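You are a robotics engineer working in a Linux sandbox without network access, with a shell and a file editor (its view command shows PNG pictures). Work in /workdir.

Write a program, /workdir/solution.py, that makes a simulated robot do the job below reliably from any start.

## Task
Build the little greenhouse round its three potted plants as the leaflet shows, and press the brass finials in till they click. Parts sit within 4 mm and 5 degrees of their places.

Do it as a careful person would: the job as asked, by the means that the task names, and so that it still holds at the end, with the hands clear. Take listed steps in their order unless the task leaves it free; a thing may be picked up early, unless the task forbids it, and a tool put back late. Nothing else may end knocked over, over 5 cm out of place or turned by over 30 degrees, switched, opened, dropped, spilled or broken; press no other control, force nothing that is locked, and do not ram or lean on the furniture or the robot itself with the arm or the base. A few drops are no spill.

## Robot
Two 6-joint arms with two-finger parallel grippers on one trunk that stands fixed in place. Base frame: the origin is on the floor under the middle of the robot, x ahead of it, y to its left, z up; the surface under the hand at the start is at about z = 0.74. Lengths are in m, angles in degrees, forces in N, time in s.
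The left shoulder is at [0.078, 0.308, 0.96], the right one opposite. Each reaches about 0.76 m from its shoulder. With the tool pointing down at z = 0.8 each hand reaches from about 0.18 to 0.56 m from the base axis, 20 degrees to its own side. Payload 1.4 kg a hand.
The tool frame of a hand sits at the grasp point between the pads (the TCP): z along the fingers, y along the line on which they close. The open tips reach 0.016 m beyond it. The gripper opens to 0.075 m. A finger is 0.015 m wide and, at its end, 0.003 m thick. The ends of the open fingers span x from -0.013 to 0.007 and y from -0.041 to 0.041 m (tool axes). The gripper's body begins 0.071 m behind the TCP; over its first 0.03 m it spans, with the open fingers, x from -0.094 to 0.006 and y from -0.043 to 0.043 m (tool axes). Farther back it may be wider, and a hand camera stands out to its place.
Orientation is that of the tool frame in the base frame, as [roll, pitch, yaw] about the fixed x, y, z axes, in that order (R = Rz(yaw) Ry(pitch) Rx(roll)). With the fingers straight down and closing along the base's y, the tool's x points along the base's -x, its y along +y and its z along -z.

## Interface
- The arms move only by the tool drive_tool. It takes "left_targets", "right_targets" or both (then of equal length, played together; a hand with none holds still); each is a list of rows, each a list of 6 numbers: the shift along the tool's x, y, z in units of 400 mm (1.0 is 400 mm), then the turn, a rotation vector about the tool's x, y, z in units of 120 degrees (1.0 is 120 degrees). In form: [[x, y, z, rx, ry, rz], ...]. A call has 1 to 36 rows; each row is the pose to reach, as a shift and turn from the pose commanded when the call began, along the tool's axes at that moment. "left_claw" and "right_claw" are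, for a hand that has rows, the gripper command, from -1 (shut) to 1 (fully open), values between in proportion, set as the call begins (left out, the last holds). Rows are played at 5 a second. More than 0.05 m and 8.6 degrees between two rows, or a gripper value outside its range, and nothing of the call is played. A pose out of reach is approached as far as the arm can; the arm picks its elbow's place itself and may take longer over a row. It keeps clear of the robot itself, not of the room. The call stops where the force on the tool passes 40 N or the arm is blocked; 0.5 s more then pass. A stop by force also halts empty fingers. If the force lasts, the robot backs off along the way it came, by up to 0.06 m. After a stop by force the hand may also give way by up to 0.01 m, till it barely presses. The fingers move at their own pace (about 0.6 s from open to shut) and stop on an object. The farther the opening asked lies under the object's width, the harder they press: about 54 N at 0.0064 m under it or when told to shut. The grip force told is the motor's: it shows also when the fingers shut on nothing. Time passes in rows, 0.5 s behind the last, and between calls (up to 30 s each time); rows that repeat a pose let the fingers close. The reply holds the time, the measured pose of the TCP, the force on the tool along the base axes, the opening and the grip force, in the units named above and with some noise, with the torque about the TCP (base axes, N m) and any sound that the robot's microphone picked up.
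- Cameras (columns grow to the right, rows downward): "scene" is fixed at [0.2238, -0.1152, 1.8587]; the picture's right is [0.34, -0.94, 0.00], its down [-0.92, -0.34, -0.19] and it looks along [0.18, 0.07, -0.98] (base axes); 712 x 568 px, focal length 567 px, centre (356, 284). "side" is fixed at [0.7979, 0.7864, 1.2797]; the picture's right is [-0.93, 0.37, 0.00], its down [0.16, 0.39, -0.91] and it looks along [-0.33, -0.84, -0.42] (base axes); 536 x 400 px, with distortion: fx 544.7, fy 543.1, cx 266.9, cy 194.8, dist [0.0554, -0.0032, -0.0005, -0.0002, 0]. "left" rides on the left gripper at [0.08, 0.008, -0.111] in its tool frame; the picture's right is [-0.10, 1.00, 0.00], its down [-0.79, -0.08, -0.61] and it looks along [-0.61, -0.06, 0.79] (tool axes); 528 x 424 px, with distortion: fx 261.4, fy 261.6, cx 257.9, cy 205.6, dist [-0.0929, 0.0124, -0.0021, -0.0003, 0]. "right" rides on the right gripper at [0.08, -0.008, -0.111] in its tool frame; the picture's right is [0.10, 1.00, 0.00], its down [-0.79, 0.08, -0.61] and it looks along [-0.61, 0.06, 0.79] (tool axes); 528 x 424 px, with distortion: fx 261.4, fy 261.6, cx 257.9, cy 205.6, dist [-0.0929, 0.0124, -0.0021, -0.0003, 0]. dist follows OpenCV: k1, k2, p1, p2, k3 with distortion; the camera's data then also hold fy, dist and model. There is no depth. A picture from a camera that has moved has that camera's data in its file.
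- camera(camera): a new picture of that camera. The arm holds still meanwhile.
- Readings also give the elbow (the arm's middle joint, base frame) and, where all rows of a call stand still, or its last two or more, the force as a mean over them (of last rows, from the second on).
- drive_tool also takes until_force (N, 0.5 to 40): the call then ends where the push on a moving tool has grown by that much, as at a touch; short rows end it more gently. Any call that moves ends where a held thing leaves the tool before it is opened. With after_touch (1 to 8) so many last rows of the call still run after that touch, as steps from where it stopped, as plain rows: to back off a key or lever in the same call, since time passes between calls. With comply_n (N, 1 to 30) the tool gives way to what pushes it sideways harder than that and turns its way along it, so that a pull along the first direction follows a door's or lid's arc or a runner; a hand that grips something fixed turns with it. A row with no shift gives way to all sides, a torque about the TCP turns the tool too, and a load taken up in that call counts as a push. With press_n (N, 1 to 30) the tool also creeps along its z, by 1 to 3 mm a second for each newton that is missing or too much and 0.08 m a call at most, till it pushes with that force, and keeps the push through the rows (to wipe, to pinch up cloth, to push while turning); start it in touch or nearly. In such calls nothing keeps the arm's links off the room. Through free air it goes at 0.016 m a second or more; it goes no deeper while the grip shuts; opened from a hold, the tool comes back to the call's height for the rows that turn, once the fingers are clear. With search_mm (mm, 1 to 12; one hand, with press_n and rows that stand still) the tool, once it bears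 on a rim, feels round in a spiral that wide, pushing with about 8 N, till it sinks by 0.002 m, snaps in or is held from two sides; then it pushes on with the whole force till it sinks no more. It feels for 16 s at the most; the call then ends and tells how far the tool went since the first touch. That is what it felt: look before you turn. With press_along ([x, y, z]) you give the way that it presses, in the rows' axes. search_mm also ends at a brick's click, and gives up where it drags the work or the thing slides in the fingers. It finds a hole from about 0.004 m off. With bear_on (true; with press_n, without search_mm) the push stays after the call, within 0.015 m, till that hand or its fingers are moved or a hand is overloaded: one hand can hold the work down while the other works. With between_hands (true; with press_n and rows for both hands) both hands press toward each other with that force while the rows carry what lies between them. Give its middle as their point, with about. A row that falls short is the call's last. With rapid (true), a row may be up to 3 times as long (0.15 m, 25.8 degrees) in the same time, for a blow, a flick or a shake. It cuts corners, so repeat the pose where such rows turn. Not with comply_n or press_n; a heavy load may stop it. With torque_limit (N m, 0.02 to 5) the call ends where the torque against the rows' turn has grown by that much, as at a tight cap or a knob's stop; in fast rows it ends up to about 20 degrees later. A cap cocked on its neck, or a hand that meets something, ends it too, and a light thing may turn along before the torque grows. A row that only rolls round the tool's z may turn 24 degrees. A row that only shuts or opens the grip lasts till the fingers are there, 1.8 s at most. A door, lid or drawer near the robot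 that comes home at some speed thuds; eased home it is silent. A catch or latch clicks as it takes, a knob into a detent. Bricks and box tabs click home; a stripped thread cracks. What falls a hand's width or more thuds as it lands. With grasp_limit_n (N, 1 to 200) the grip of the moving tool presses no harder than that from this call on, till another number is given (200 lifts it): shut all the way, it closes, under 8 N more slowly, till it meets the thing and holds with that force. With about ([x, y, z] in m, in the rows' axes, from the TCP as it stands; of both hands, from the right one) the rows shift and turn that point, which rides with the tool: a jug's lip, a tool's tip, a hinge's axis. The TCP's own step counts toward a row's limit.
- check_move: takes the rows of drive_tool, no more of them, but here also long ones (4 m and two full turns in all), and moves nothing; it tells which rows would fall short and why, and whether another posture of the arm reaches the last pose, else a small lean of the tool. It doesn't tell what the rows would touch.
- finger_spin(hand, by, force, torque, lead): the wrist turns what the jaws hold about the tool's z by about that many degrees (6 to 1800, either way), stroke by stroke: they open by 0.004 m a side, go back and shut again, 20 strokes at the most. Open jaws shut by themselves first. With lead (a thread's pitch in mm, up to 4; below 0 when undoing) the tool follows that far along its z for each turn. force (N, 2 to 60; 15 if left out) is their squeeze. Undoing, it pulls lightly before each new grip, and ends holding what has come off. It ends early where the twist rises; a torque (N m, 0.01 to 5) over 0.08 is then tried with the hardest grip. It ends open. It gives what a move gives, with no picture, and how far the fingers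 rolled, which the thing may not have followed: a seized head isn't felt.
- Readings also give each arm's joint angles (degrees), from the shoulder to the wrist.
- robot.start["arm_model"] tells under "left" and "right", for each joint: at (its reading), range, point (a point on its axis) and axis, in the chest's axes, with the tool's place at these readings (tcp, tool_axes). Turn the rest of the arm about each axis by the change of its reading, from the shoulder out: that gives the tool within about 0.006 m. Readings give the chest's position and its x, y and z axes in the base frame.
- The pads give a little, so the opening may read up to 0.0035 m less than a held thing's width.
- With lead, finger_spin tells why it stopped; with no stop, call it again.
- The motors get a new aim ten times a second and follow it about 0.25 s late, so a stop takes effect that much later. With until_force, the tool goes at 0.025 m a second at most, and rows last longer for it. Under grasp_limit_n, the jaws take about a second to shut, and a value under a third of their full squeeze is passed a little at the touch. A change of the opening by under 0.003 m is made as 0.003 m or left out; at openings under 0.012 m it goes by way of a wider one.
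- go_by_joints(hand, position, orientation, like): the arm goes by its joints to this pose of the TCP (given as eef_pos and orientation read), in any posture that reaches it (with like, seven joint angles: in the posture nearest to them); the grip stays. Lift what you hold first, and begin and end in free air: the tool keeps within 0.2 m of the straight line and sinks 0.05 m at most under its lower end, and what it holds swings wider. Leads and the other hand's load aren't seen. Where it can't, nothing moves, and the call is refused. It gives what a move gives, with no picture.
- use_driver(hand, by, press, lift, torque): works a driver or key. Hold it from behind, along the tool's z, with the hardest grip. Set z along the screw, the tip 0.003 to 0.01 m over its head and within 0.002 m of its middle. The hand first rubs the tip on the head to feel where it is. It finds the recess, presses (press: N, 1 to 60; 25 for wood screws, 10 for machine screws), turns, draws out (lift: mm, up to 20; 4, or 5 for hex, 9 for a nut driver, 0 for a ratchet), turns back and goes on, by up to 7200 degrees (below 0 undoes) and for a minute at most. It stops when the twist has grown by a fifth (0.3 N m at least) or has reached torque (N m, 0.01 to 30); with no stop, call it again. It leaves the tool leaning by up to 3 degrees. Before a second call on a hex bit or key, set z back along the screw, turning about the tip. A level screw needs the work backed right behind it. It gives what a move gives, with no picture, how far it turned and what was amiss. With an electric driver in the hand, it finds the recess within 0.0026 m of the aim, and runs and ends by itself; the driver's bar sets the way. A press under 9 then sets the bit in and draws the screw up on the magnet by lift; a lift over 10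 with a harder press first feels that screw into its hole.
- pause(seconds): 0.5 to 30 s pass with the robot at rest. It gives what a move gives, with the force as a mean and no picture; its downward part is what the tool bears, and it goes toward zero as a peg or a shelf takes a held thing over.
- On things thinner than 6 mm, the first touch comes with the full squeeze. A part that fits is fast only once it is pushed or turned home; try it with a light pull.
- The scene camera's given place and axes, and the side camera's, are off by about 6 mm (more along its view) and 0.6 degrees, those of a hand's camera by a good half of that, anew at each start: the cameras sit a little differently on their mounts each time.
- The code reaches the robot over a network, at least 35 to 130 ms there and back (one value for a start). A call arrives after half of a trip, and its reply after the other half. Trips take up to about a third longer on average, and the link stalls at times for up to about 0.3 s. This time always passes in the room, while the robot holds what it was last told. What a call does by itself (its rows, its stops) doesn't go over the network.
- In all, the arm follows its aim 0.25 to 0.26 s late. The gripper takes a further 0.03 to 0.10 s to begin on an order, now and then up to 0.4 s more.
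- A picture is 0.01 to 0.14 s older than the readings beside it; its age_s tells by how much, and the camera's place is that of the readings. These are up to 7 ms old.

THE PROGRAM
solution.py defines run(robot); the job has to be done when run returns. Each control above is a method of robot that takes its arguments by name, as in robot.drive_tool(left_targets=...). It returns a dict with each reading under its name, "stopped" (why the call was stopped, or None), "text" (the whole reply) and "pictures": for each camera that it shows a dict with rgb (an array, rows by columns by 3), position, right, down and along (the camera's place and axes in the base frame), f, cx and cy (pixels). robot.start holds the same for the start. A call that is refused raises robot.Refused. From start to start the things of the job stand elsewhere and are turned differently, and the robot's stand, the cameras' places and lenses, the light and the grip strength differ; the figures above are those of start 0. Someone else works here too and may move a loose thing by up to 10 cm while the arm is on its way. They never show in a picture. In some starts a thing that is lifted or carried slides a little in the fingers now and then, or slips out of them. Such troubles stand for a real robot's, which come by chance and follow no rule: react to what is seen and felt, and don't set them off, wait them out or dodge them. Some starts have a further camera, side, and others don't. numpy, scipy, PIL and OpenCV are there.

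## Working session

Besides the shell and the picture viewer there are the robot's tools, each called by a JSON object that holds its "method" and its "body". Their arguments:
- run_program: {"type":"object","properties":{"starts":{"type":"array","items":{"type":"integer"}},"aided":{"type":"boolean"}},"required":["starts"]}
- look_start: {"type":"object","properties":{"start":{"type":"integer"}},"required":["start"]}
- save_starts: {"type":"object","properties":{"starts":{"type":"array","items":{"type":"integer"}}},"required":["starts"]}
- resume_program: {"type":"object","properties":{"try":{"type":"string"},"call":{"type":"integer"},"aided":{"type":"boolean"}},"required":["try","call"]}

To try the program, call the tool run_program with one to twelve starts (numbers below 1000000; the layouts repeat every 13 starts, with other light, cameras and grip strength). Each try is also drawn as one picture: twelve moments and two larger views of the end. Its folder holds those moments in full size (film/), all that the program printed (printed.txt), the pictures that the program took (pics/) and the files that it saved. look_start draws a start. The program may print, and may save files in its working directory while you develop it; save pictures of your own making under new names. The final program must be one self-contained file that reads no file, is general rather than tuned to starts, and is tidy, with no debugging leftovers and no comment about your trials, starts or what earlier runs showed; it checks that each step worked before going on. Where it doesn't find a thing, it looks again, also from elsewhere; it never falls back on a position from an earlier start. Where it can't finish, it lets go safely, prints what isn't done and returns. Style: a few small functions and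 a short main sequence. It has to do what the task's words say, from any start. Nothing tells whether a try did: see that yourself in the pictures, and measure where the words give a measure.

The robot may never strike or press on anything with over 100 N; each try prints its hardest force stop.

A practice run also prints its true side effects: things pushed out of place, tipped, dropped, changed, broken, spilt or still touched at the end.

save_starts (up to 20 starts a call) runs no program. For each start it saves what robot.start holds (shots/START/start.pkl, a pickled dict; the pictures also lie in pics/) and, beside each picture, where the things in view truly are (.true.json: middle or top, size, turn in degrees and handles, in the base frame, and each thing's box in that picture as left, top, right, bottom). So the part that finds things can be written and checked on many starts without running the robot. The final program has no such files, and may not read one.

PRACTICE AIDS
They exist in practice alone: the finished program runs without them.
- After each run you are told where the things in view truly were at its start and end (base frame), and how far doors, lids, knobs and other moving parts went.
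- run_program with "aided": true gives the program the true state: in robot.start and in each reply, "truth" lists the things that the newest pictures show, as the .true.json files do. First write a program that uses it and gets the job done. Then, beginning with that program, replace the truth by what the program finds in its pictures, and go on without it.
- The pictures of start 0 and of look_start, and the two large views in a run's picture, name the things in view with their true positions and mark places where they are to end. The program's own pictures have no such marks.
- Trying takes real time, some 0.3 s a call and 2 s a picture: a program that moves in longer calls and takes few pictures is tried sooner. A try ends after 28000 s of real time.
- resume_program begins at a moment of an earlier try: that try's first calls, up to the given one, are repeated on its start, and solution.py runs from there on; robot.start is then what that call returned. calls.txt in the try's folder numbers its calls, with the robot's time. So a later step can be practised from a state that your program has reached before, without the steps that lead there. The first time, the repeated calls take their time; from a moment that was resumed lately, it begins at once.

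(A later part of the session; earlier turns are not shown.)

```bash
cd /workdir && wc -l src/*.py && cat dev/build.py dev/harness.py && cat src/a_kin.py src/c_shapes.py
```

```text
   128 src/a_kin.py
   313 src/b_vis.py
   214 src/c_shapes.py
   274 src/d_arm.py
   295 src/e_shop.py
   244 src/f_plan.py
   214 src/g_find.py
   351 src/h_work.py
  2033 total
"""build solution.py: python dev/build.py [extra files appended]"""
import glob,sys
s=''.join(open(f).read() for f in sorted(glob.glob('/workdir/src/[a-z]_*.py')))
for f in sys.argv[1:]: s+='\n\n'+open(f).read()
open('/workdir/solution.py','w').write(s)
# ---- development harness
import pickle, time, os, traceback, json
np.set_printoptions(precision=1, suppress=True, linewidth=200)
CFG = json.load(open('/workdir/dev/cfg.json'))
class Rec:
    def __init__(s, robot): s.r, s.n, s.start, s.t, s.log, s.Refused = robot, 0, robot.start, 0, [], robot.Refused
    def __getattr__(s, name):
        def f(**k):
            r = getattr(s.r, name)(**k); s.n += 1; s.t = r.get('time', s.t)
            if name == 'camera': s.last = r
            else: s.log.append((s.n, name, k, {a: b for a, b in r.items() if a != 'pictures'}))
            if r.get('stopped') or r.get('heard'): say('REPLY', name, r.get('stopped'), r.get('heard'))
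            return r
        return f
LOG = open('log.txt', 'w') if __name__ not in ('__main__', 'x') else None
def say(*a):
    import re
    s = re.sub(r'np\.(float64|int64)\(([^)]*)\)', r'\2', ' '.join([f'[{REC.n}]'] + [str(x) for x in a])).replace('array', '')
    if LOG: print(s, file=LOG, flush=True)
    if not s.split('] ', 1)[1].startswith(('  ', 'take', 'set_', 'hand_', 'DONE', '===', 'peer', 'REPLY drive_tool None snap')): _print(s[:150], flush=True)
_print = print
def print(*a, **k):
    if REC and not k: say(*a)
    else: _print(*a, **k)
def snapshot(shop):
    par = lambda p: 'mat' if p.parent is shop.mat else 'base' if p.parent is shop.base else [a.body for a in shop.arms].index(p.parent)
    return pickle.dumps(dict(n=REC.n if REC else 0, mat=shop.mat.local, base=(shop.base.local, shop.base.doubt), strains=[a.strain for a in shop.arms], over=shop.overhead.local, mirages=shop.mirages, random=shop.random,
        parts=[(p.name, par(p), {k: v for k, v in vars(p).items() if k not in ('parent', 'shape', 'kind')}) for p in shop.parts],
        arms=[(a.errors.mean, a.errors.cov, a.eye.local, a.lag, a.reading, a.aim, a.opening) for a in shop.arms]))
def restore(shop, blob):
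    d = pickle.loads(blob); shop.mat.put(None, d['mat']); shop.overhead = Body('scene', None, None, d['over']); shop.mirages = d['mirages']; shop.random = d['random']; shop.parts = []
    for a, (m, c, e, lag, a.reading, a.aim, a.opening) in zip(shop.arms, d['arms']):
        a.errors.mean[:] = m; a.errors.cov = c; a.eye.put(a.body, e); a.lag = lag; a.held = None; a.update()
    for n, par, v in d['parts']:
        if v['home'] is not None: par = 'base'
        p = Part(n, getattr(shop, par) if par in ('mat', 'base') else shop.arms[par].body, np.eye(4), None); vars(p).update(v); shop.parts.append(p)
        if par not in ('mat', 'base'): shop.arms[par].held = p
    if 'base' in d:
        shop.base.put(shop.mat, *d['base'])
        for a, a.strain in zip(shop.arms, d['strains']): a.update()
    return d['n']
def overlay(view, bodies, scene, s=2):
    im = cv2.resize(np.clip(view.raw[..., ::-1], 0, 255).astype(np.uint8), None, fx=s, fy=s, interpolation=cv2.INTER_CUBIC)
    for o in outlines([view], bodies, scene, 4):
        for u in o.pixels(): cv2.circle(im, tuple(((u + .5) * s * 16 - 8).astype(int)), 8, (255, 0, 255), -1, cv2.LINE_AA, 4)
    return im
U = np.array([1000] * 3 + [57.3] * 3)
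def based(T0, T1): return np.r_[T1[:3, 3] - T0[:3, 3], rotvec(T1 @ inv(T0))] * U
REC = None
def instrument():
    look0, view0 = Shop.look, Shop.view
    def view(self, arm):
        v = view0(self, arm); v.pic = REC.last['pictures'][arm.hand]; v.raw = v.pic['rgb']; self.views.append(v); return v
    def look(self, arms, wanted=None):
        self.views = []; blob = snapshot(self); A = [a.body.pose for a in arms]; P = wanted.local if wanted else None; B = self.base.local
        ok = look0(self, arms, wanted); sc = self.everything()
        say('  look', *[f'{a.hand[0]}{"LOST" * v.lost} {based(T, a.body.pose)}' for a, T, v in zip(arms, A, self.views)], f'{wanted.name} {wanted.shown:.2f} {twist_of(inv(P) @ wanted.local) * U} sd {np.sqrt(np.diag(wanted.doubt)) * U}' if wanted else '', *(['BASE', twist_of(self.base.local)[[0, 1, 5]] * U[[0, 1, 5]]] if norm(based(B, self.base.local)) > 0.5 else []))
        if CFG.get('pics', 1):
            pickle.dump((blob, [a.hand for a in arms], self.parts.index(wanted) if wanted else None, [{**v.pic, 'rgb': cv2.imencode('.png', v.raw)[1]} for v in self.views]), open(f'look{REC.n:04d}.pkl', 'wb'))
            cv2.imwrite(f'look{REC.n:04d}.jpg', np.hstack([overlay(v, [self.mat, self.base] + self.parts, sc)[:600] for v in self.views]))
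        return ok
    Shop.look, Shop.view = look, view
    def wrap(name, note):
        f0 = globals()[name]
        def f(*a, **k):
            if note and note(*a): say(name, note(*a))
            return f0(*a, **k)
        globals()[name] = f
    tilt = lambda T: np.degrees(np.arccos(np.clip(-T[2, 2], -1, 1))).round()
    wrap('take', lambda shop, part, arm, grip, way: (part.name, arm.hand, 'at', part.local[:3, 3] * 1000, 'tilt', tilt(part.pose @ grip.poses[0]), 'skew', grip.skews[0], grip.poses[0, :3, 3] * 1000))
    wrap('set_in_place', lambda shop, arm, depth, goal, drop: (arm.hand, 'opening', round(arm.opening * 1000, 1), 'tilt', tilt(goal @ inv(arm.held.local)), 'drop', drop))
    wrap('hand_over', lambda shop, arm, plan, grip: arm.hand); wrap('set_down', lambda shop, arm, spot: (arm.hand, spot[:3, 3] * 1000))
    wrap('peer', lambda shop, spot: (missing(shop), spot[:2] * 1000) if missing(shop) else None)
    search0, blur0, stock0 = search, Shop.blur, take_stock
    def search1(shop, view, least):
        blob = snapshot(shop); names = missing(shop); F = search0(shop, view, least)
        if names:
            say('  search', view.eye.name, names, [(p.name, round(float(m), 2), (p.local[:3, 3] * 1000).round().tolist()) for m, p in F])
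            pic = list(REC.last['pictures'].values())[0]; pickle.dump((blob, view.eye.name, {**pic, 'rgb': cv2.imencode('.png', pic['rgb'])[1]}), open(f'search{REC.n:04d}.pkl', 'wb'))
        return F
    def blur(shop, *a):
        t = time.process_time(); b = blur0(shop, *a); say('  blur', (np.sort(b)[[0, len(b) // 2, -1]] * 1000).round(2).tolist(), '%.1fs' % (time.process_time() - t)); return b
    def stock(shop, name):
        stock0(shop, name); say('  stock', ' '.join('%s %.2f' % (p.name[:2], p.plain) for p in shop.parts if p.home is None and p.name in LOOSE))
    globals().update(search=search1, take_stock=stock); Shop.blur = blur
    sink0, settle0 = sink, Arm.settle
    def sink1(arm, T, feet, *a, **k):
        n = REC.n; ok = sink0(arm, T, feet, *a, **k); say('  sink', ok, REC.n - n, (arm.misses(T, feet)[[0, -1][:len(feet)]] * 1000).round(1).tolist(), 'F', arm.force); return ok
    def settle1(arm, T, feet, *a):
        n = REC.n; ok = settle0(arm, T, feet, *a); say('  settle', ok, REC.n - n, (arm.misses(T, feet).mean(0) * 1000), based(arm.body.pose, T)[3:], 'n %.1f' % worst(arm.amiss(T, feet, a[0])[0]), 'bend %.0f' % (np.degrees(arm.q[2]) + 76)); return ok
    dip0, push0 = Arm.dip, Arm.push
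    def dip(arm, d):
        T = arm.body.pose; ok = dip0(arm, d); say('  dip %.1f' % (d * 1000), based(T, arm.body.pose)[:3], 'F', arm.force); return ok
    def push(arm, f, *a):
        T = arm.body.pose; ok = push0(arm, f, *a); say('  push', f, based(T, arm.body.pose), 'F', arm.force, 'op %.1f' % (arm.opening * 1000)); return ok
    Arm.dip, Arm.push = dip, push; globals().update(settle0=settle0, dip0=dip0)
    globals()['sink'] = sink1; Arm.settle = settle1
def run(robot):
    global REC
    REC = Rec(robot); instrument(); shop = Shop(REC); shop.views = []; t0 = time.time()
    try:
        if robot.start['time'] > 0:
            import glob
            ds = [(f, pickle.load(open(f, 'rb'))) for f in sorted(glob.glob('/workdir/runs/*/step*.pkl'), reverse=True)]
            f, d = min(ds, key=lambda x: round(sum(norm(r[4] - a.reading) for r, a in zip(x[1]['arms'], shop.arms)), 2))
            print('resume', f); REC.n = restore(shop, pickle.dumps(d))
        else:
            survey(shop)
            for a in shop.arms: say('  ', a.hand, 'offsets', np.degrees(a.errors.offset(a.reading)), 'stand', a.errors.mean[:6] * U, 'lag', np.degrees(a.lag).ravel())
        first = sum(p.home is not None for p in shop.parts)
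        if CFG.get('extra'): globals().update(locals()); exec(open(CFG['extra']).read(), globals()); return
        for i, (name, place, depth) in list(enumerate(STEPS))[first:CFG.get('until', 99)]:
            open(f'step{i:02d}_{REC.n}.pkl', 'wb').write(snapshot(shop)); say(f'=== {i} {name} t={REC.t:.0f} real={time.time() - t0:.0f}')
            if not fit(shop, name, place, depth / 1000): say('FAILED'); break
            p = [p for p in shop.parts if p.home is not None and norm(p.home[:3, 3] - place[:3, 3]) < 1e-4][0]; say('DONE', name, based(p.home, p.local))
        else: open(f'step{i + 1:02d}_{REC.n}.pkl', 'wb').write(snapshot(shop))
        stand_down(shop)
    except Exception: traceback.print_exc(file=__import__('sys').stdout)
    finally: say('END', sum(p.home is not None for p in shop.parts), f't={REC.t:.0f} real={time.time() - t0:.0f}'); pickle.dump(REC.log, open('log.pkl', 'wb'))
"""Builds the little greenhouse: finds the parts, plans grips for both arms, and sets each part under the hand cameras."""
import contextlib
import copy
import itertools
from collections import Counter

import cv2
import numpy as np
from scipy.linalg import block_diag
from scipy.spatial.transform import Rotation

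# ---------------------------------------------------------------- poses and arm kinematics

X, Y, Z = np.eye(3)
HANDS = ("left", "right")
SIDE = {"left": 1, "right": -1}
SHOULDER, SHOULDER_OUT, UPPER_ARM, FOREARM = np.array([0.06, 0.3, 0.96]), 0.02, 0.264, (0.245, 0, 0.06)
WRIST, HAND, HAND_OFFSET = 0.074, 0.1663, 0.044
JOINT_AXES = (2, 1, 1, 1, 2, 0)
JOINT_SIGNS = {"left": np.array([-1, 1, 1, 1, 1, -1]), "right": np.array([1, 1, 1, 1, -1, 1])}
JOINT_ZERO = np.array([0, 0, 90, 0, 90, 0])
LOW, HIGH = np.radians([-148, -88, -64, -88, -88, -118]), np.radians([148, 118, 85, 88, 88, 118])
TOOL_AXES = np.array([[0, 0, 1], [0, 1, 0], [-1, 0, 0.0]])


def rot(v):
    v = np.asarray(v, float)
    return Rotation.from_rotvec(v.reshape(-1, 3)).as_matrix().reshape(v.shape + (3,))


def turn(axis, degrees):
    return rot(np.radians(degrees)[..., None] * np.asarray(axis, float))


def rotvec(T):
    return Rotation.from_matrix(T[..., :3, :3].reshape(-1, 3, 3)).as_rotvec().reshape(T.shape[:-2] + (3,))


def pose(p=(0, 0, 0), R=np.eye(3)):
    p, R = np.asarray(p, float), np.asarray(R, float)
    T = np.zeros(np.broadcast_shapes(p.shape[:-1], R.shape[:-2]) + (4, 4))
    T[..., :3, :3], T[..., :3, 3], T[..., 3, 3] = R, p, 1
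    return T


def mm(*values):
    return np.array(values, float) / 1000


def inv(T):
    R = np.swapaxes(T[..., :3, :3], -1, -2)
    return pose(-(R @ T[..., :3, 3:])[..., 0], R)


def apply(T, points):
    """Points (n x 3) carried by a pose or by a stack of poses."""
    return np.asarray(points) @ np.swapaxes(T[..., :3, :3], -1, -2) + T[..., None, :3, 3]


def norm(v):
    return np.linalg.norm(v, axis=-1)


def unit(v):
    return np.asarray(v, float) / norm(v)[..., None]


def nudge(twist):
    return pose(twist[..., :3], rot(twist[..., 3:]))


def twist_of(T):
    return np.concatenate([T[..., :3, 3], rotvec(T)], -1)


def adjoint(T):
    """Carries a small shift and turn from the axes of a pose to those of its parent."""
    R = T[:3, :3]
    return np.block([[R, np.cross(T[:3, 3], R.T).T], [0 * R, R]])


def shifts(T, points):
    """How points move for a small shift and turn of a pose in its own axes (points x 3 x 6)."""
    by_turn = np.cross(T[:3, :3].T, (points - T[:3, 3])[:, None]).transpose(0, 2, 1)
    return np.concatenate([np.broadcast_to(T[:3, :3], by_turn.shape), by_turn], 2)


def chain(hand, q):
    """Frames of the six links and of the tool, for one set of joint angles or many."""
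    shifts = [SHOULDER * (1, SIDE[hand], 1), SHOULDER_OUT * X, UPPER_ARM * Z, FOREARM, WRIST * X, 0 * X]
    T, frames = np.eye(4), []
    for k, (shift, axis) in enumerate(zip(shifts, JOINT_AXES)):
        T = T @ pose(shift, rot(q[..., k, None] * np.eye(3)[axis]))
        frames.append(T)
    return frames + [T @ pose((HAND, 0, -HAND_OFFSET), TOOL_AXES)]


def fk(hand, q):
    return chain(hand, q)[-1]


def ik(hand, T):
    """Joint angles for one tool pose or many, elbow up. Out of reach, the elbow's angle falls outside its range."""
    R = T[..., :3, :3]
    x, y, z = np.moveaxis(T[..., :3, 3] - HAND * R[..., 2] - HAND_OFFSET * R[..., 0] - SHOULDER * (1, SIDE[hand], 1), -1, 0)
    q1 = np.arctan2(y, x)
    M = turn(Z, -np.degrees(q1)) @ R @ TOOL_AXES.T
    pitch = (np.arctan2(-M[..., 2, 0], M[..., 0, 0]) + np.pi / 2) % (2 * np.pi) - np.pi / 2
    out, up = np.hypot(x, y) - SHOULDER_OUT - WRIST * np.cos(pitch), z + WRIST * np.sin(pitch)
    fore = norm(FOREARM)
    cosine = (out ** 2 + up ** 2 - UPPER_ARM ** 2 - fore ** 2) / (2 * UPPER_ARM * fore)
    bend = np.arccos(np.clip(cosine, -1, 1))
    q2 = np.arctan2(out, up) - np.arctan2(fore * np.sin(bend), UPPER_ARM + fore * np.cos(bend))
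    q3 = bend - np.arctan2(FOREARM[0], FOREARM[2])
    return np.stack([q1, q2, q3, pitch - q2 - q3, np.arcsin(np.clip(M[..., 1, 0], -1, 1)), np.arctan2(-M[..., 1, 2], M[..., 1, 1])], -1)


def room(q):
    """Degrees that are left to the nearest end of a joint's range."""
    return np.degrees(np.minimum(q - LOW, HIGH - q).min(-1))


def jacobian(hand, q):
    """Shift and turn of the tool, in base axes, for a turn of each joint."""
    *links, tool = chain(hand, q)
    axes = np.stack([T[..., :3, axis] for T, axis in zip(links, JOINT_AXES)], -2)
    arms = tool[..., None, :3, 3] - np.stack([T[..., :3, 3] for T in links], -2)
    return np.swapaxes(np.concatenate([np.cross(axes, arms), axes], -1), -1, -2)


# ---------------------------------------------------------------- the kit: measures in mm, about the middle of the base on the mat

SQUARE, ROUND = rectangle(-1, 1, -1, 1), circle(0, 0, 1, 24)
BOTH = (-1, 1)
CORNERS = [(46 * a, 80 * b) for a in BOTH for b in BOTH]
UPRIGHT, FLAT = np.eye(3), turn(Y, 90)
MAT_TOP, TABLE_DEPTH, ROOF_PITCH = 0.749, 0.009, 31.8


def mat_shape():
    outline = rectangle(-215, 145, -400, 400)
    racks = [block(10, 365, 220, 34, 0, 17, "wood"), block(-162.5, 365, 81, 30, 0, 9, "wood")]
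    racks += [block(x + 4.95 * s, 225, 6, 70, 0, 16, "wood") for x in (110, 58, 6, -46) for s in BOTH]
    racks += [block(x + 6.35 * s, 225, 6, 80, 0, 10, "wood") for x in (-105, -165) for s in BOTH]
    return Shape([slab(outline, -0.1, 0, "mat"), slab(outline, -9, -0.1, "wood")] + racks)


def base_shape():
    holes = [block(x, y, 9, 9, 21, 21.05, "hole") for x, y in CORNERS]
    rings = [slab(circle(0, y, radius, 24), low, high, material) for y in (-48, 0, 48)
             for radius, low, high, material in ((21.6, 21, 22.6, "grey"), (16.5, 22.6, 22.65, "wood"))]
    return Shape([block(0, 0, 132, 200, 0, 21, "wood")] + holes + rings)


def pot_shape(colour, plant):
    return Shape(turned([(0, 15), (38, 21.2)], colour, ROUND) + [slab(ROUND * 18.7, 38, 38.05, "hole")]
                 + turned([(38, 15), (50, 18), (59, 9)], plant, circle(0, 0, 1, 8)))


def post_shape():
    quarters = [block(5.35 * a, 5.35 * b, 7.3, 7.3, 16, 115.7, "white") for a in BOTH for b in BOTH]
    tenons = [(0, 3.2), (2, 4.6), (16, 4.6)], [(115.7, 4.6), (130, 4.6), (132, 3.2)]
    return Shape(quarters + [block(0, 0, 9.2, 9.2, 16, 115.7, "hole")] + [s for t in tenons for s in turned(t, "white", SQUARE)])


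def pane_shape(width, mullions):
    sides = [block(0, s * (width - 6.4) / 2, 2.6, 6.4, 0, 99, "frame") for s in BOTH]
    rails = [block(0, 0, 2.6, width - 12.8, z, z + 4, "frame") for z in (0, 95)]
    return Shape(sides + rails + [block(0, y, 2.6, 2, 4, 95, "frame") for y in mullions] + [block(0, 0, 2.4, width, 0, 99, "glass")])


def eaves_shape():
    bars = [block(46 * s, 0, 24, 184, 0, 12, "white") for s in BOTH] + [block(0, 73.5 * s, 68, 37, 0, 12, "white") for s in BOTH]
    holes = [block(x, y, 10, 10, -0.05, 12.05, "hole") for x, y in CORNERS]
    return Shape(bars + holes + [block(0, 66 * s, 51, 6.2, 12, 12.05, "hole") for s in BOTH])


def gable_shape():
    solids = [block(0, 0, 6, 48, 0, 10, "white"), block(0, 0, 6, 13.6, 10, 44, "white"), slab(circle(0, 27, 7.5), -3.05, 3.05, "frame", 0)]
    for s in BOTH:
        solids += [slab([(6.8 * s, 10), (61.5 * s, 10), (61.5 * s, 19.7), (6.8 * s, 53.6)], -3, 3, "white", 0),
                   block(0, 64.75 * s, 6, 6.5, 10, 24.6, "white")]
    return Shape(solids)


def ridge_shape():
    ends = [block(0, 77.5 * s, 12, 15, 0, 4, "white") for s in BOTH] + [block(0, 76 * s, 4.6, 4.6, 18, 18.05, "hole") for s in BOTH]
    return Shape([block(0, 0, 12, 170, 4, 18, "white"), block(0, 0, 12, 124, 0, 4, "white")] + ends)


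def finial_shape():
    return Shape(turned([(0, 1.5), (1, 1.9), (8, 1.9), (8, 5.4), (9.5, 5.4), (11, 3), (15, 6), (23, 6), (27, 1.9), (34, 0.6)], "brass"))


def roof_shape():
    frame = [block(0, 78 * s, 58, 4, 0, 2.8, "frame") for s in BOTH] + [block(27 * s, 0, 4, 152, 0, 2.8, "frame") for s in BOTH]
    frame += [block(0, 26 * s, 50, 2, 0, 2.8, "frame") for s in BOTH]
    return Shape(frame + turned([(2.8, 4), (9, 4), (9, 6.1), (18, 6.1)], "brass") + [block(0, 0, 58, 160, 0, 2.6, "glass")])


def surroundings():
    """The table, the leaning leaflet and the things beside the mat, as far as the arms have to keep off them."""
    leaflet = slab([(155, -9), (450, -9), (450, 260), (330, 260)], -400, 340, "paper", 1)
    neighbours = [slab(rectangle(-20, 500, 425, 900), -9, 45, "glass"), slab(rectangle(-20, 500, 530, 900), -9, 215, "glass")]
    return Shape([slab(rectangle(-260, 500, -408, 1200), -45, -9, "table"), leaflet] + neighbours)


TRUNK = Shape([slab(rectangle(-120, 158, -435, 435), 770, 868, "clutter"), block(0, 0, 150, 150, 0, 1700, "clutter")]
              + [slab(circle(60, 300 * s, 55, 8), 860, 1000, "clutter") for s in BOTH])


class Kind:
    """A sort of part: its shape, how many turns about its z leave it as it is, the points by which it meets its place,
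    its pinches (point, closing axis, width, how far the tips go past the point, cost), and the attitudes in which it can lie."""

    def __init__(self, shape, turns, feet, pinches, rests, spacing=9, skews=(0,), drops=(0,), leeway=0.7, force=5, slots=None):
        self.rests, self.leeway, self.force, self.slots = rests, leeway / 1000, force, slots
        self.shape, self.turns = shape, pose(R=turn(Z, np.arange(turns) * 360 / turns))
        self.feet, self.pinches, self.skews, self.drops = mm(*feet), pinches, np.array(skews), mm(*drops)
        steps = [np.linspace(a, b, int((b - a) * 1000 / spacing) + 2) for a, b in zip(shape.low, shape.high)]
        grid = np.array(list(itertools.product(*steps)))
        points = np.vstack([grid[shape.distance(grid) < 0.0005], shape.corners[::max(1, len(shape.corners) // 40)]])
        self.balls = np.c_[points, np.full(len(points), 0.002)]


def pane_kind(width, mullions, skews):
    top = [((0, y, z), X, 3, 8, y / 60 + (z - 88) / 12) for y in np.arange(0, width / 2 - 10, 12) for z in (88, 95)]
    side = [((0, width / 2 - 9, z), X, 3, 8, 1) for z in (30, 55, 80)]
    return Kind(pane_shape(width, mullions), 2, [(0, s * width / 2, 0) for s in BOTH], top + side, [FLAT], 14, skews, (0, 9, 18), force=4, slots=0.1)


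POTS = {"blue": "aloe", "red": "moss", "yellow": "houseleek"}
KINDS = {colour: Kind(pot_shape(colour, plant), 24, [(0, 0, 0)], [((0, 0, 33), Y, 41, 9, 0)], [UPRIGHT, turn(Y, 81)], leeway=1.2, force=2)
         for colour, plant in POTS.items()}
KINDS.update(
    post=Kind(post_shape(), 4, [(0, 0, 0)], [((0, 0, z), Y, 18, bite, abs(z - 80) / 70 + (13 - bite) / 5)
                                             for z in (35, 55, 75, 92, 106) for bite in (13, 8)], [FLAT], force=9),
    wide=pane_kind(150, (-25, 25), range(-20, 21, 4)),
    narrow=pane_kind(82, (0,), (0,)),
    eaves=Kind(eaves_shape(), 2, [(x, y, 0) for x, y in CORNERS],
               [((46, y, 7), X, 24, 5, abs(y) / 50) for y in (-36, -18, 0, 18, 36)]
               + [((x, 73.5, 7), Y, 37, 5, 0.4 + abs(x) / 50) for x in (-15, 0, 15)], [UPRIGHT], 12),
    gable=Kind(gable_shape(), 2, [(0, 24 * s, 0) for s in BOTH],
               [((0, y, z), X, 6, 9, y / 30) for y, z in ((0, 32), (12, 38), (26, 31), (45, 21))] + [((0, 0, 2), Y, 48, 3, 1)],
               [FLAT], leeway=0.4),
    ridge=Kind(ridge_shape(), 2, [(0, 66 * s, 0) for s in BOTH],
               [((0, y, 11), X, 12, 7, y / 45) for y in (0, 20, 45, 72)] + [((0, 25, 9), Z, 18, 5, 1)], [UPRIGHT, FLAT], leeway=0.5),
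    finial=Kind(finial_shape(), 24, [(0, 0, 0)], [((0, 0, 19), Y, 12, 4, 0)], [FLAT], leeway=0.4),
    roof=Kind(roof_shape(), 2, [(29 * a, 66 * b, 0) for a in BOTH for b in BOTH],
              [((0, 0, 14), turn(Z, a) @ X, 12, 6, 0) for a in range(0, 180, 15)]
              + [((x, 71, 1.4), Z, 3, 8, 1.5) for x in (-12, 12)] + [((20, y, 1.4), Z, 3, 8, 1) for y in (-50, 50)], [UPRIGHT], 14, force=2))


def roof_place(side):
    slope = turn(Y, side * ROOF_PITCH)
    return pose(mm(61.2 * side, 0, 143) - slope @ mm(29 * side, 0, 0), slope)


# The leaflet's steps in order: what goes where, and how far above its place a part comes free.
STEPS = [("red", pose(mm(0, 0, 21)), 4), ("blue", pose(mm(0, 48, 21)), 4), ("yellow", pose(mm(0, -48, 21)), 4)]
STEPS += [("post", pose(mm(x, y, 5)), 16) for x, y in ((46, -80), (-46, -80), (46, 80), (-46, 80))]
STEPS += [("wide", pose(mm(46 * s, 0, 21)), 116) for s in (1, -1)]
STEPS += [("narrow", pose(mm(0, 80 * s, 21), turn(Z, 90)), 116) for s in BOTH]
STEPS += [("eaves", pose(mm(0, 0, 121)), 16)]
STEPS += [("gable", pose(mm(0, 66 * s, 123), turn(Z, 90)), 10) for s in BOTH]
STEPS += [("ridge", pose(mm(0, 0, 163)), 14)]
STEPS += [("finial", pose(mm(0, 76 * s, 173)), 8) for s in BOTH]
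STEPS += [("roof", roof_place(s), 8) for s in (1, -1)]

RACKED = [("post", mm(x, 365, 1)) for x in (-80, -20, 40, 100)]
RACKED += [(kind, mm(x, 225, 0)) for kind, xs in (("wide", (110, 58)), ("narrow", (6, -46)), ("gable", (-105, -165))) for x in xs]
LOOSE = ["eaves", "ridge", "roof", "roof", "red", "blue", "yellow", "finial", "finial"]

# ---------------------------------------------------------------- the hand and arm: what they hide and what they may touch

# Sections of a finger along the tool's z: its extent in x, and its inner and outer face beyond half the opening.
FINGER = np.array([[16, -5.3, 5.2, 0, 2.7], [6, -14.5, 5.2, -0.1, 4.2], [-6, -25.8, 5.2, 0.5, 6.5], [-18, -36.5, 5.2, 1.2, 9.8],
                   [-30, -48.5, 5.2, 2, 15.3], [-42, -67, 5.2, 2.7, 20.4], [-52, -86, 5.2, 3.3, 24.1], [-62, -90, 5.2, 3.5, 27]])
OPEN = 0.075


def finger_balls():
    rows = []
    for z, count in ((14.6, 3), (8, 4), (0, 4), (-8, 5), (-18, 5), (-29, 5), (-41, 5), (-53, 6)):
        low, high, inner, outer = (np.interp(-z, -FINGER[:, 0], column) for column in FINGER.T[1:])
        radius = (outer - inner) / 2
        rows += [(x, inner + radius, z, radius) for x in np.linspace(low + radius, high - radius, count)]
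    return np.array(rows) / 1000


FINGER_BALLS = finger_balls()
PALM_BALLS = np.array([(x, y, -76, 14) for x in (-81, -56, -32, -7) for y in (-34, -11, 11, 34)]
                      + [(-44, 0, z, 34) for z in (-110, -140)] + [(x, 0, -121, 10) for x in (5, 25, 45, 65)] + [(86, 0, -119, 21)]) / 1000
LINK_BALLS = {1: mm((0, 0, 130, 50), (0, 0, 200, 50), (0, 0, 264, 55)),
              2: mm((60, 0, 60, 48), (120, 0, 60, 42), (180, 0, 60, 42), (245, 0, 60, 45)),
              3: mm((40, 0, 45, 38), (74, 0, 50, 38), (74, 0, 0, 38))}


def finger_shape(side):
    sections = [np.insert(rectangle(low, high, side * inner, side * outer), 2, z, 1) for z, low, high, inner, outer in FINGER]
    return Shape([(a, b, "finger") for a, b in zip(sections, sections[1:])])


FINGERS = [finger_shape(s) for s in BOTH]
PALM = Shape([block(-44, 0, 102, 96, -92, -60, "clutter"), slab(circle(-44, 0, 34, 8), -170, -92, "clutter"),
              block(30, 0, 90, 16, -129, -115, "clutter"), block(87, 0, 30, 40, -137, -116, "clutter")])
LINKS = {1: Shape([block(0, 0, 80, 90, 0, 300, "clutter")]), 2: Shape([block(125, 0, 320, 76, 20, 100, "clutter")]),
         3: Shape([block(55, 0, 110, 72, -36, 86, "clutter")])}
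MOUNTS = {"left": pose(mm(80, 8, -111), rot(np.radians([-28.4, -31.35, 91.8]))),
          "right": pose(mm(80, -8, -111), rot(np.radians([-30.5, -27.7, 81.15])))}


def carried(T, balls):
    centres = apply(T, balls[..., :3])
    return np.concatenate([centres, np.broadcast_to(balls[..., 3:], centres.shape[:-1] + (1,))], -1)


def hand_balls(T, opening):
    """Balls (x, y, z, radius) that fill the hand at each of the tool poses."""
    finger = FINGER_BALLS + np.asarray(opening)[..., None, None] * (0, 0.5, 0, 0)
    return np.concatenate([carried(T, finger), carried(T, finger * (1, -1, 1, 1)), carried(T, PALM_BALLS)], -2)


def hand_bodies(opening=OPEN):
    palm = Body("hand", PALM)
    return [palm] + [Body("finger", shape, palm, pose(s * opening / 2 * Y)) for s, shape in zip(BOTH, FINGERS)]


def clearance(balls, bodies, enough=0.03):
    """For each set of balls (sets x balls x 4), the least distance to the bodies, up to what is enough."""
    flat = balls.reshape(-1, 4)
    gaps = np.full(len(flat), enough)
    reach = flat[:, 3] + enough
    for body in bodies:
        T, shape = body.pose, body.shape
        middle, half = apply(T, shape.middle)[0], np.abs(T[:3, :3]) @ (shape.high - shape.middle)
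        near = np.flatnonzero(np.abs(flat[:, 2] - middle[2]) < half[2] + reach)
        for axis in (1, 0):
            near = near[np.abs(flat[near, axis] - middle[axis]) < half[axis] + reach[near]]
        for some in np.array_split(near, len(near) // 20000 + 1) if len(near) else ():
            gaps[some] = np.minimum(gaps[some], shape.distance(apply(inv(T), flat[some, :3])) - flat[some, 3])
    return gaps.reshape(balls.shape[:-1]).min(-1)
```

```bash
cd /workdir && cat src/d_arm.py
```

```text
# ---------------------------------------------------------------- an arm: where it truly is, and moving it against its friction

class Errors:
    """A Kalman filter for how an arm differs from its readings: where it stands, and several terms for each joint."""

    # Degrees for: offset, play, a remainder that holds only nearby, sag, and waves along the joint's range.
    SPREAD = np.radians([2.0, 0.07, 0.25, 0.5, 0.4, 0.4, 0.15, 0.15])
    PLAY, NEARBY = 1, 2

    def __init__(self, hand):
        self.hand = hand
        self.mean = np.zeros(6 + 6 * len(self.SPREAD))
        self.joints = self.mean[6:].reshape(6, -1)
        self.joints[:, self.PLAY] = np.radians(-0.14)
        self.cov = np.diag(np.r_[mm(8, 8, 3), np.radians([0.1, 0.1, 0.6]), np.tile(self.SPREAD, 6)] ** 2)

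    @property
    def stand(self):
        return nudge(self.mean[:6])

    def terms(self, q, strain=0.0):
        one = np.ones_like(q)
        lever = jacobian(self.hand, q)[..., 2, :] / 0.5
        return np.stack([one, one * strain, one, lever, np.sin(q), np.cos(q), np.sin(3 * q), np.cos(3 * q)], -1)

    def offset(self, q, strain=0.0):
        return (self.terms(q, strain) * self.joints).sum(-1)

    def travel(self, change):
        """The nearby remainder fades as the joints move on."""
        keep = np.exp(-norm(change) / np.radians(40)) * 0.99
        nearby = np.arange(6 + self.NEARBY, len(self.mean), len(self.SPREAD))
        self.mean[nearby] *= keep
        self.cov[nearby] *= keep
        self.cov[:, nearby] *= keep
        self.cov[nearby, nearby] += (1 - keep ** 2) * self.SPREAD[self.NEARBY] ** 2

    def slopes(self, q, strain):
        """The tool's shift and turn, in its own axes, for each unknown."""
        T = fk(self.hand, q)
        stand = np.block([[np.eye(3), np.cross(np.eye(3), T[:3, 3]).T], [np.zeros((3, 3)), np.eye(3)]])
        joints = (jacobian(self.hand, q)[..., None] * self.terms(q, strain)).reshape(6, -1)
        return np.kron(np.eye(2), T[:3, :3].T) @ np.c_[stand, joints]

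    def learn(self, slopes, before, after, twist):
        gain = self.cov @ slopes.T @ np.linalg.inv(before)
        self.mean += gain @ twist
        self.cov -= gain @ (before - after) @ gain.T


def worst(miss):
    """The largest of the misses sideways, in height and in turn."""
    return max(norm(miss[:-1, :2].ravel()), norm(miss[:-1, 2]), norm(miss[-1]))


class Arm:
    """Joint angles here are those of the links, as well as they are known; aims are what the motors are told."""

    STIFFNESS = np.array([80, 80, 80, 10, 10, 10.0])

    def __init__(self, shop, hand):
        self.shop, self.hand, self.errors = shop, hand, Errors(hand)
        self.body, *self.fingers = hand_bodies()
        self.links = {k: Body("link", shape) for k, shape in LINKS.items()}
        self.bodies = [self.body] + self.fingers + list(self.links.values())
        self.eye = Body("eye", None, self.body, MOUNTS[hand])
        self.lag = np.radians([[0.5, 1.4, 1.1, 1.0, 0.75, 0.7]] * 2)
        self.strain = np.zeros(6)
        self.held = self.reading = self.aim = None
        self.shunned = []

    def read(self, reply):
        q = np.radians(np.delete(reply[self.hand + "_joint angles"], 2) - JOINT_ZERO) * JOINT_SIGNS[self.hand]
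        J = jacobian(self.hand, q)[:3]
        q = q + J.T @ np.linalg.solve(J @ J.T + 0.012 * np.eye(3), reply[self.hand + "_eef_pos"] - fk(self.hand, q)[:3, 3])
        if self.reading is None:
            self.reading = self.aim = q
        self.errors.travel(q - self.reading)
        self.strain = np.clip(self.strain + (q - self.reading) / np.radians(0.13), -1, 1)
        self.reading, self.opening = q, reply[self.hand + "_opening"]
        self.force = np.array(reply[self.hand + "_force"])
        self.update()

    def update(self):
        self.q = self.reading + self.errors.offset(self.reading, self.strain)
        self.show(self.q)

    def show(self, q):
        """Put the arm's bodies at these joint angles."""
        frames = self.frames(q)
        self.body.put(None, frames[-1])
        for k, link in self.links.items():
            link.put(None, frames[k])
        for s, finger in zip(BOTH, self.fingers):
            finger.put(self.body, pose(s * self.opening / 2 * Y))

    def frames(self, q):
        stand = self.errors.stand
        return [stand @ T for T in chain(self.hand, q)]

    def ik(self, T):
        return ik(self.hand, inv(self.errors.stand) @ T)

    def room(self, q):
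        return np.minimum(room(q - self.errors.joints[:, 0]), np.degrees(q[..., 2] - LOW[2]) + 2)

    def balls(self, q, opening):
        """Balls that fill the hand and the links, and how far the hand keeps from its own arm and from where the robot
        would stop it for the sake of its trunk."""
        frames = self.frames(q)
        hand = hand_balls(frames[-1], opening)
        links = np.concatenate([carried(frames[k], balls) for k, balls in LINK_BALLS.items()], -2)
        own = (norm(links[..., :3] - hand[..., -1:, :3]) - links[..., 3] - hand[..., -1:, 3]).min(-1)
        close = frames[-1][..., 0, 3] < 0.38
        if close.any():
            as_read = hand_balls(fk(self.hand, self.motors(q[close])), np.broadcast_to(opening, close.shape)[close])
            own[close] = np.minimum(own[close], clearance(as_read, [self.shop.trunk], 0.05) - 0.014)
        return np.concatenate([hand, links[..., 1:, :]], -2), own

    def qualms(self, T):
        """A cost for tool poses near those at which something has gone wrong."""
        return sum(1.5 * np.exp(-(norm(T[:, :3, 3] - bad[:3, 3]) / 0.06) ** 2 - norm(rotvec(inv(bad) @ T) / 0.5) ** 2) for bad in self.shunned)

    def sync(self):
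        """Make the aim known by sending the arm to where it is."""
        here, T = self.reading, fk(self.hand, self.reading)
        angles = Rotation.from_matrix(T[:3, :3]).as_euler("xyz", degrees=True)
        with contextlib.suppress(Trouble):
            self.shop.call("go_by_joints", hand=self.hand, position=T[:3, 3].tolist(), orientation=angles.tolist())
            self.aim = here

    def play(self, aims, opening=None, **options):
        """Send the motors through these aims, a row each. False if the robot stopped on the way."""
        rows, last = [], self.aim
        for aim in np.clip(aims, LOW, HIGH):
            step = twist_of(inv(fk(self.hand, last)) @ fk(self.hand, aim))
            count = int(max(norm(step[:3]) / 0.045, norm(step[3:]) / np.radians(7.8))) + 1
            rows += list(np.linspace(last, aim, count + 1)[1:])
            last = aim
        if opening is not None:
            options[self.hand + "_claw"] = float(np.clip(2 * opening / OPEN - 1, -1, 1))
        for some in np.array_split(np.array(rows), (len(rows) + 35) // 36):
            twists = twist_of(inv(fk(self.hand, self.aim)) @ fk(self.hand, some)) / np.repeat([0.4, np.radians(120)], 3)
            stopped = self.shop.call("drive_tool", **{self.hand + "_targets": twists.tolist()}, **options)["stopped"]
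            self.aim = self.reading if stopped else some[-1]
            if stopped:
                self.sync()
            self.shop.check_holds()
            if stopped:
                return False
        return True

    def motors(self, q):
        return q - self.errors.offset(q - self.errors.joints[:, 0])

    def slack(self):
        return self.aim - self.motors(self.q)

    def lead(self, lean):
        """How far the aims must be ahead for the joints to move up (lean 1), move down (-1), or rest with the least strain (0)."""
        return (self.lag[0] * (lean + 1) + self.lag[1] * (lean - 1)) / 2

    def aims_for(self, path):
        """Aims that lead each joint by its lag in the way it is going."""
        lean, leans = np.zeros(6), []
        for step in np.diff(np.vstack([self.q, path]), axis=0):
            lean = np.clip(lean + step / np.radians(0.03), -1, 1)
            leans.append(lean)
        return self.motors(path) + self.lead(np.array(leans)), lean

    def follow(self, path, opening=None, free=True):
        """Go along joint angles. In free air, learn from the end of the move how far each joint lags."""
        aims, lean = self.aims_for(np.vstack([path, path[-1]]))
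        done = self.play(aims, opening)
        if done and free:
            for lag, s in zip(self.lag, (1, -1)):
                lag += 0.6 * (lean == s) * np.clip(s * self.slack() - lag, -0.01, 0.01)
            self.lag = np.clip(self.lag, np.radians(0.1), np.radians(3.5))
        return done

    def travel(self, corners, opening=None):
        """Make a long move. The robot may fall a little short of its rows on the way, so the aim is made known anew."""
        done = self.follow(self.paced(corners), opening)
        self.sync()
        return done

    def paced(self, corners, pace=0.04):
        """Rows along straight joint moves through the corners, slower at each of them."""
        rows = []
        for start, end in zip(corners, corners[1:]):
            T = fk(self.hand, np.linspace(start, end, 12))
            steps = twist_of(inv(T[:-1]) @ T[1:])
            way = max(norm(steps[:, :3]).sum(), 0.32 * norm(steps[:, 3:]).sum(), 0.25 * np.abs(end - start).max(), 1e-6)
            done = 0.0
            while done < way:
                done += min(pace, 0.012 + 0.8 * done, 0.008 + 0.5 * (way - done))
                rows.append(start + min(done / way, 1) * (end - start))
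        return np.array(rows)

    def straight(self, T, pace):
        """Joint angles along a straight move of the tool."""
        start = self.body.pose
        twist = twist_of(inv(start) @ T)
        count = int(max(norm(twist[:3]), 0.3 * norm(twist[3:])) / pace) + 1
        return self.ik(start @ nudge(np.linspace(0, 1, count + 1)[1:, None] * twist))

    def line(self, T, pace=0.01, opening=None, free=True):
        return self.follow(self.straight(T, pace), opening, free)

    def grip(self, opening, force=200):
        return self.play([self.aim] * (2 if force > 60 else 6), opening, grasp_limit_n=force)

    def relax(self):
        """Take the strain out of the joints, so that nothing springs when the fingers let go."""
        return self.follow(self.q[None])

    def ghost(self, T):
        """Bodies that stand for the arm with its tool at another pose."""
        self.show(self.ik(T))
        bodies = [Body(b.name, b.shape, None, b.pose) for b in self.bodies]
        self.show(self.q)
        return bodies

    def misses(self, T, points):
        """How far points of the tool frame have to go yet for the tool to be at a pose."""
        return apply(T, points) - apply(self.body.pose, points)

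    def over(self, T, height):
        """The tool pose from which the shoulder alone lowers the tool to a pose."""
        q = self.ik(T)
        return self.frames(q + height / jacobian(self.hand, q)[2, 1] * np.eye(6)[1])[-1]

    def dip(self, depth):
        """Lower the tool by the shoulder alone: the other joints stay stuck, so the tool keeps its line."""
        steps = np.linspace(0, depth, int(abs(depth) / 0.003) + 2)[1:, None]
        return self.follow(self.q - steps / jacobian(self.hand, self.q)[2, 1] * np.eye(6)[1], free=False)

    def amiss(self, T, points, within):
        """How far the tool is off a pose, and how each joint changes that, in units of what is allowed sideways, in height
        and in turn. Sideways counts what a dip would leave."""
        here, J = self.body.pose, jacobian(self.hand, self.q)
        moves = J[:3].T + np.cross(J[3:].T, (apply(here, points) - here[:3, 3])[:, None])
        down = moves[:, 1].mean(0)
        W = (np.eye(3) - np.outer(Z, down * (1, 1, 0) / down[2])) / np.array([within[0], within[0], within[1]]) / np.sqrt(len(points))
        return (np.vstack([self.misses(T, points) @ W, rotvec(T @ inv(here)) / within[2]]),
                np.concatenate([(moves @ W).transpose(0, 2, 1), J[None, 3:] / within[2]]))

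    def settle(self, T, points, within, tries=14):
        """Bring the tool to a pose. Every joint that is moved sticks and slips a little, so each try moves only those
        that are needed."""
        for _ in range(tries):
            miss, A = self.amiss(T, points, within)
            if worst(miss) < 1:
                return True
            scatter = np.radians([0.06, 0.15, 0.1, 0.12, 0.16, 0.22] + np.array([0, 0.12, 0.3, 0.12, 0, 0]) / np.cos(min(self.q[2] - 0.24, 0)))
            options = []
            for used in itertools.product((0, 1), repeat=6):
                B = (A * used).reshape(-1, 6)
                step = np.linalg.solve(B.T @ B + 100 * np.eye(6), B.T @ miss.ravel())
                left = miss - A @ step
                options.append((np.sum(left ** 2) + np.sum((B * scatter) ** 2) + 1e3 * max(worst(left) - 0.8, 0), list(step)))
            if not self.follow(self.q + np.array(min(options)[1])[None]):
                break
        return False

    def push(self, force, points, sway=0.0):
        """Bear down on points of the tool frame by the give of the joints, swaying once round by a share of the force."""
        ring = turn(Z, np.arange(0, 450, 45)) @ X * sway * force
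        forces = np.vstack([np.outer([0.3, 0.6, 1], -force * Z), ring[:len(ring) * bool(sway)] - force * Z, -force * Z])
        lever = apply(self.body.pose, points).mean(0) - self.body.pose[:3, 3]
        torques = np.c_[forces, np.cross(lever, forces)] @ jacobian(self.hand, self.q)
        return self.play(self.motors(self.q) + torques / self.STIFFNESS + self.lead(np.clip(torques / 0.15, -1, 1)))
```

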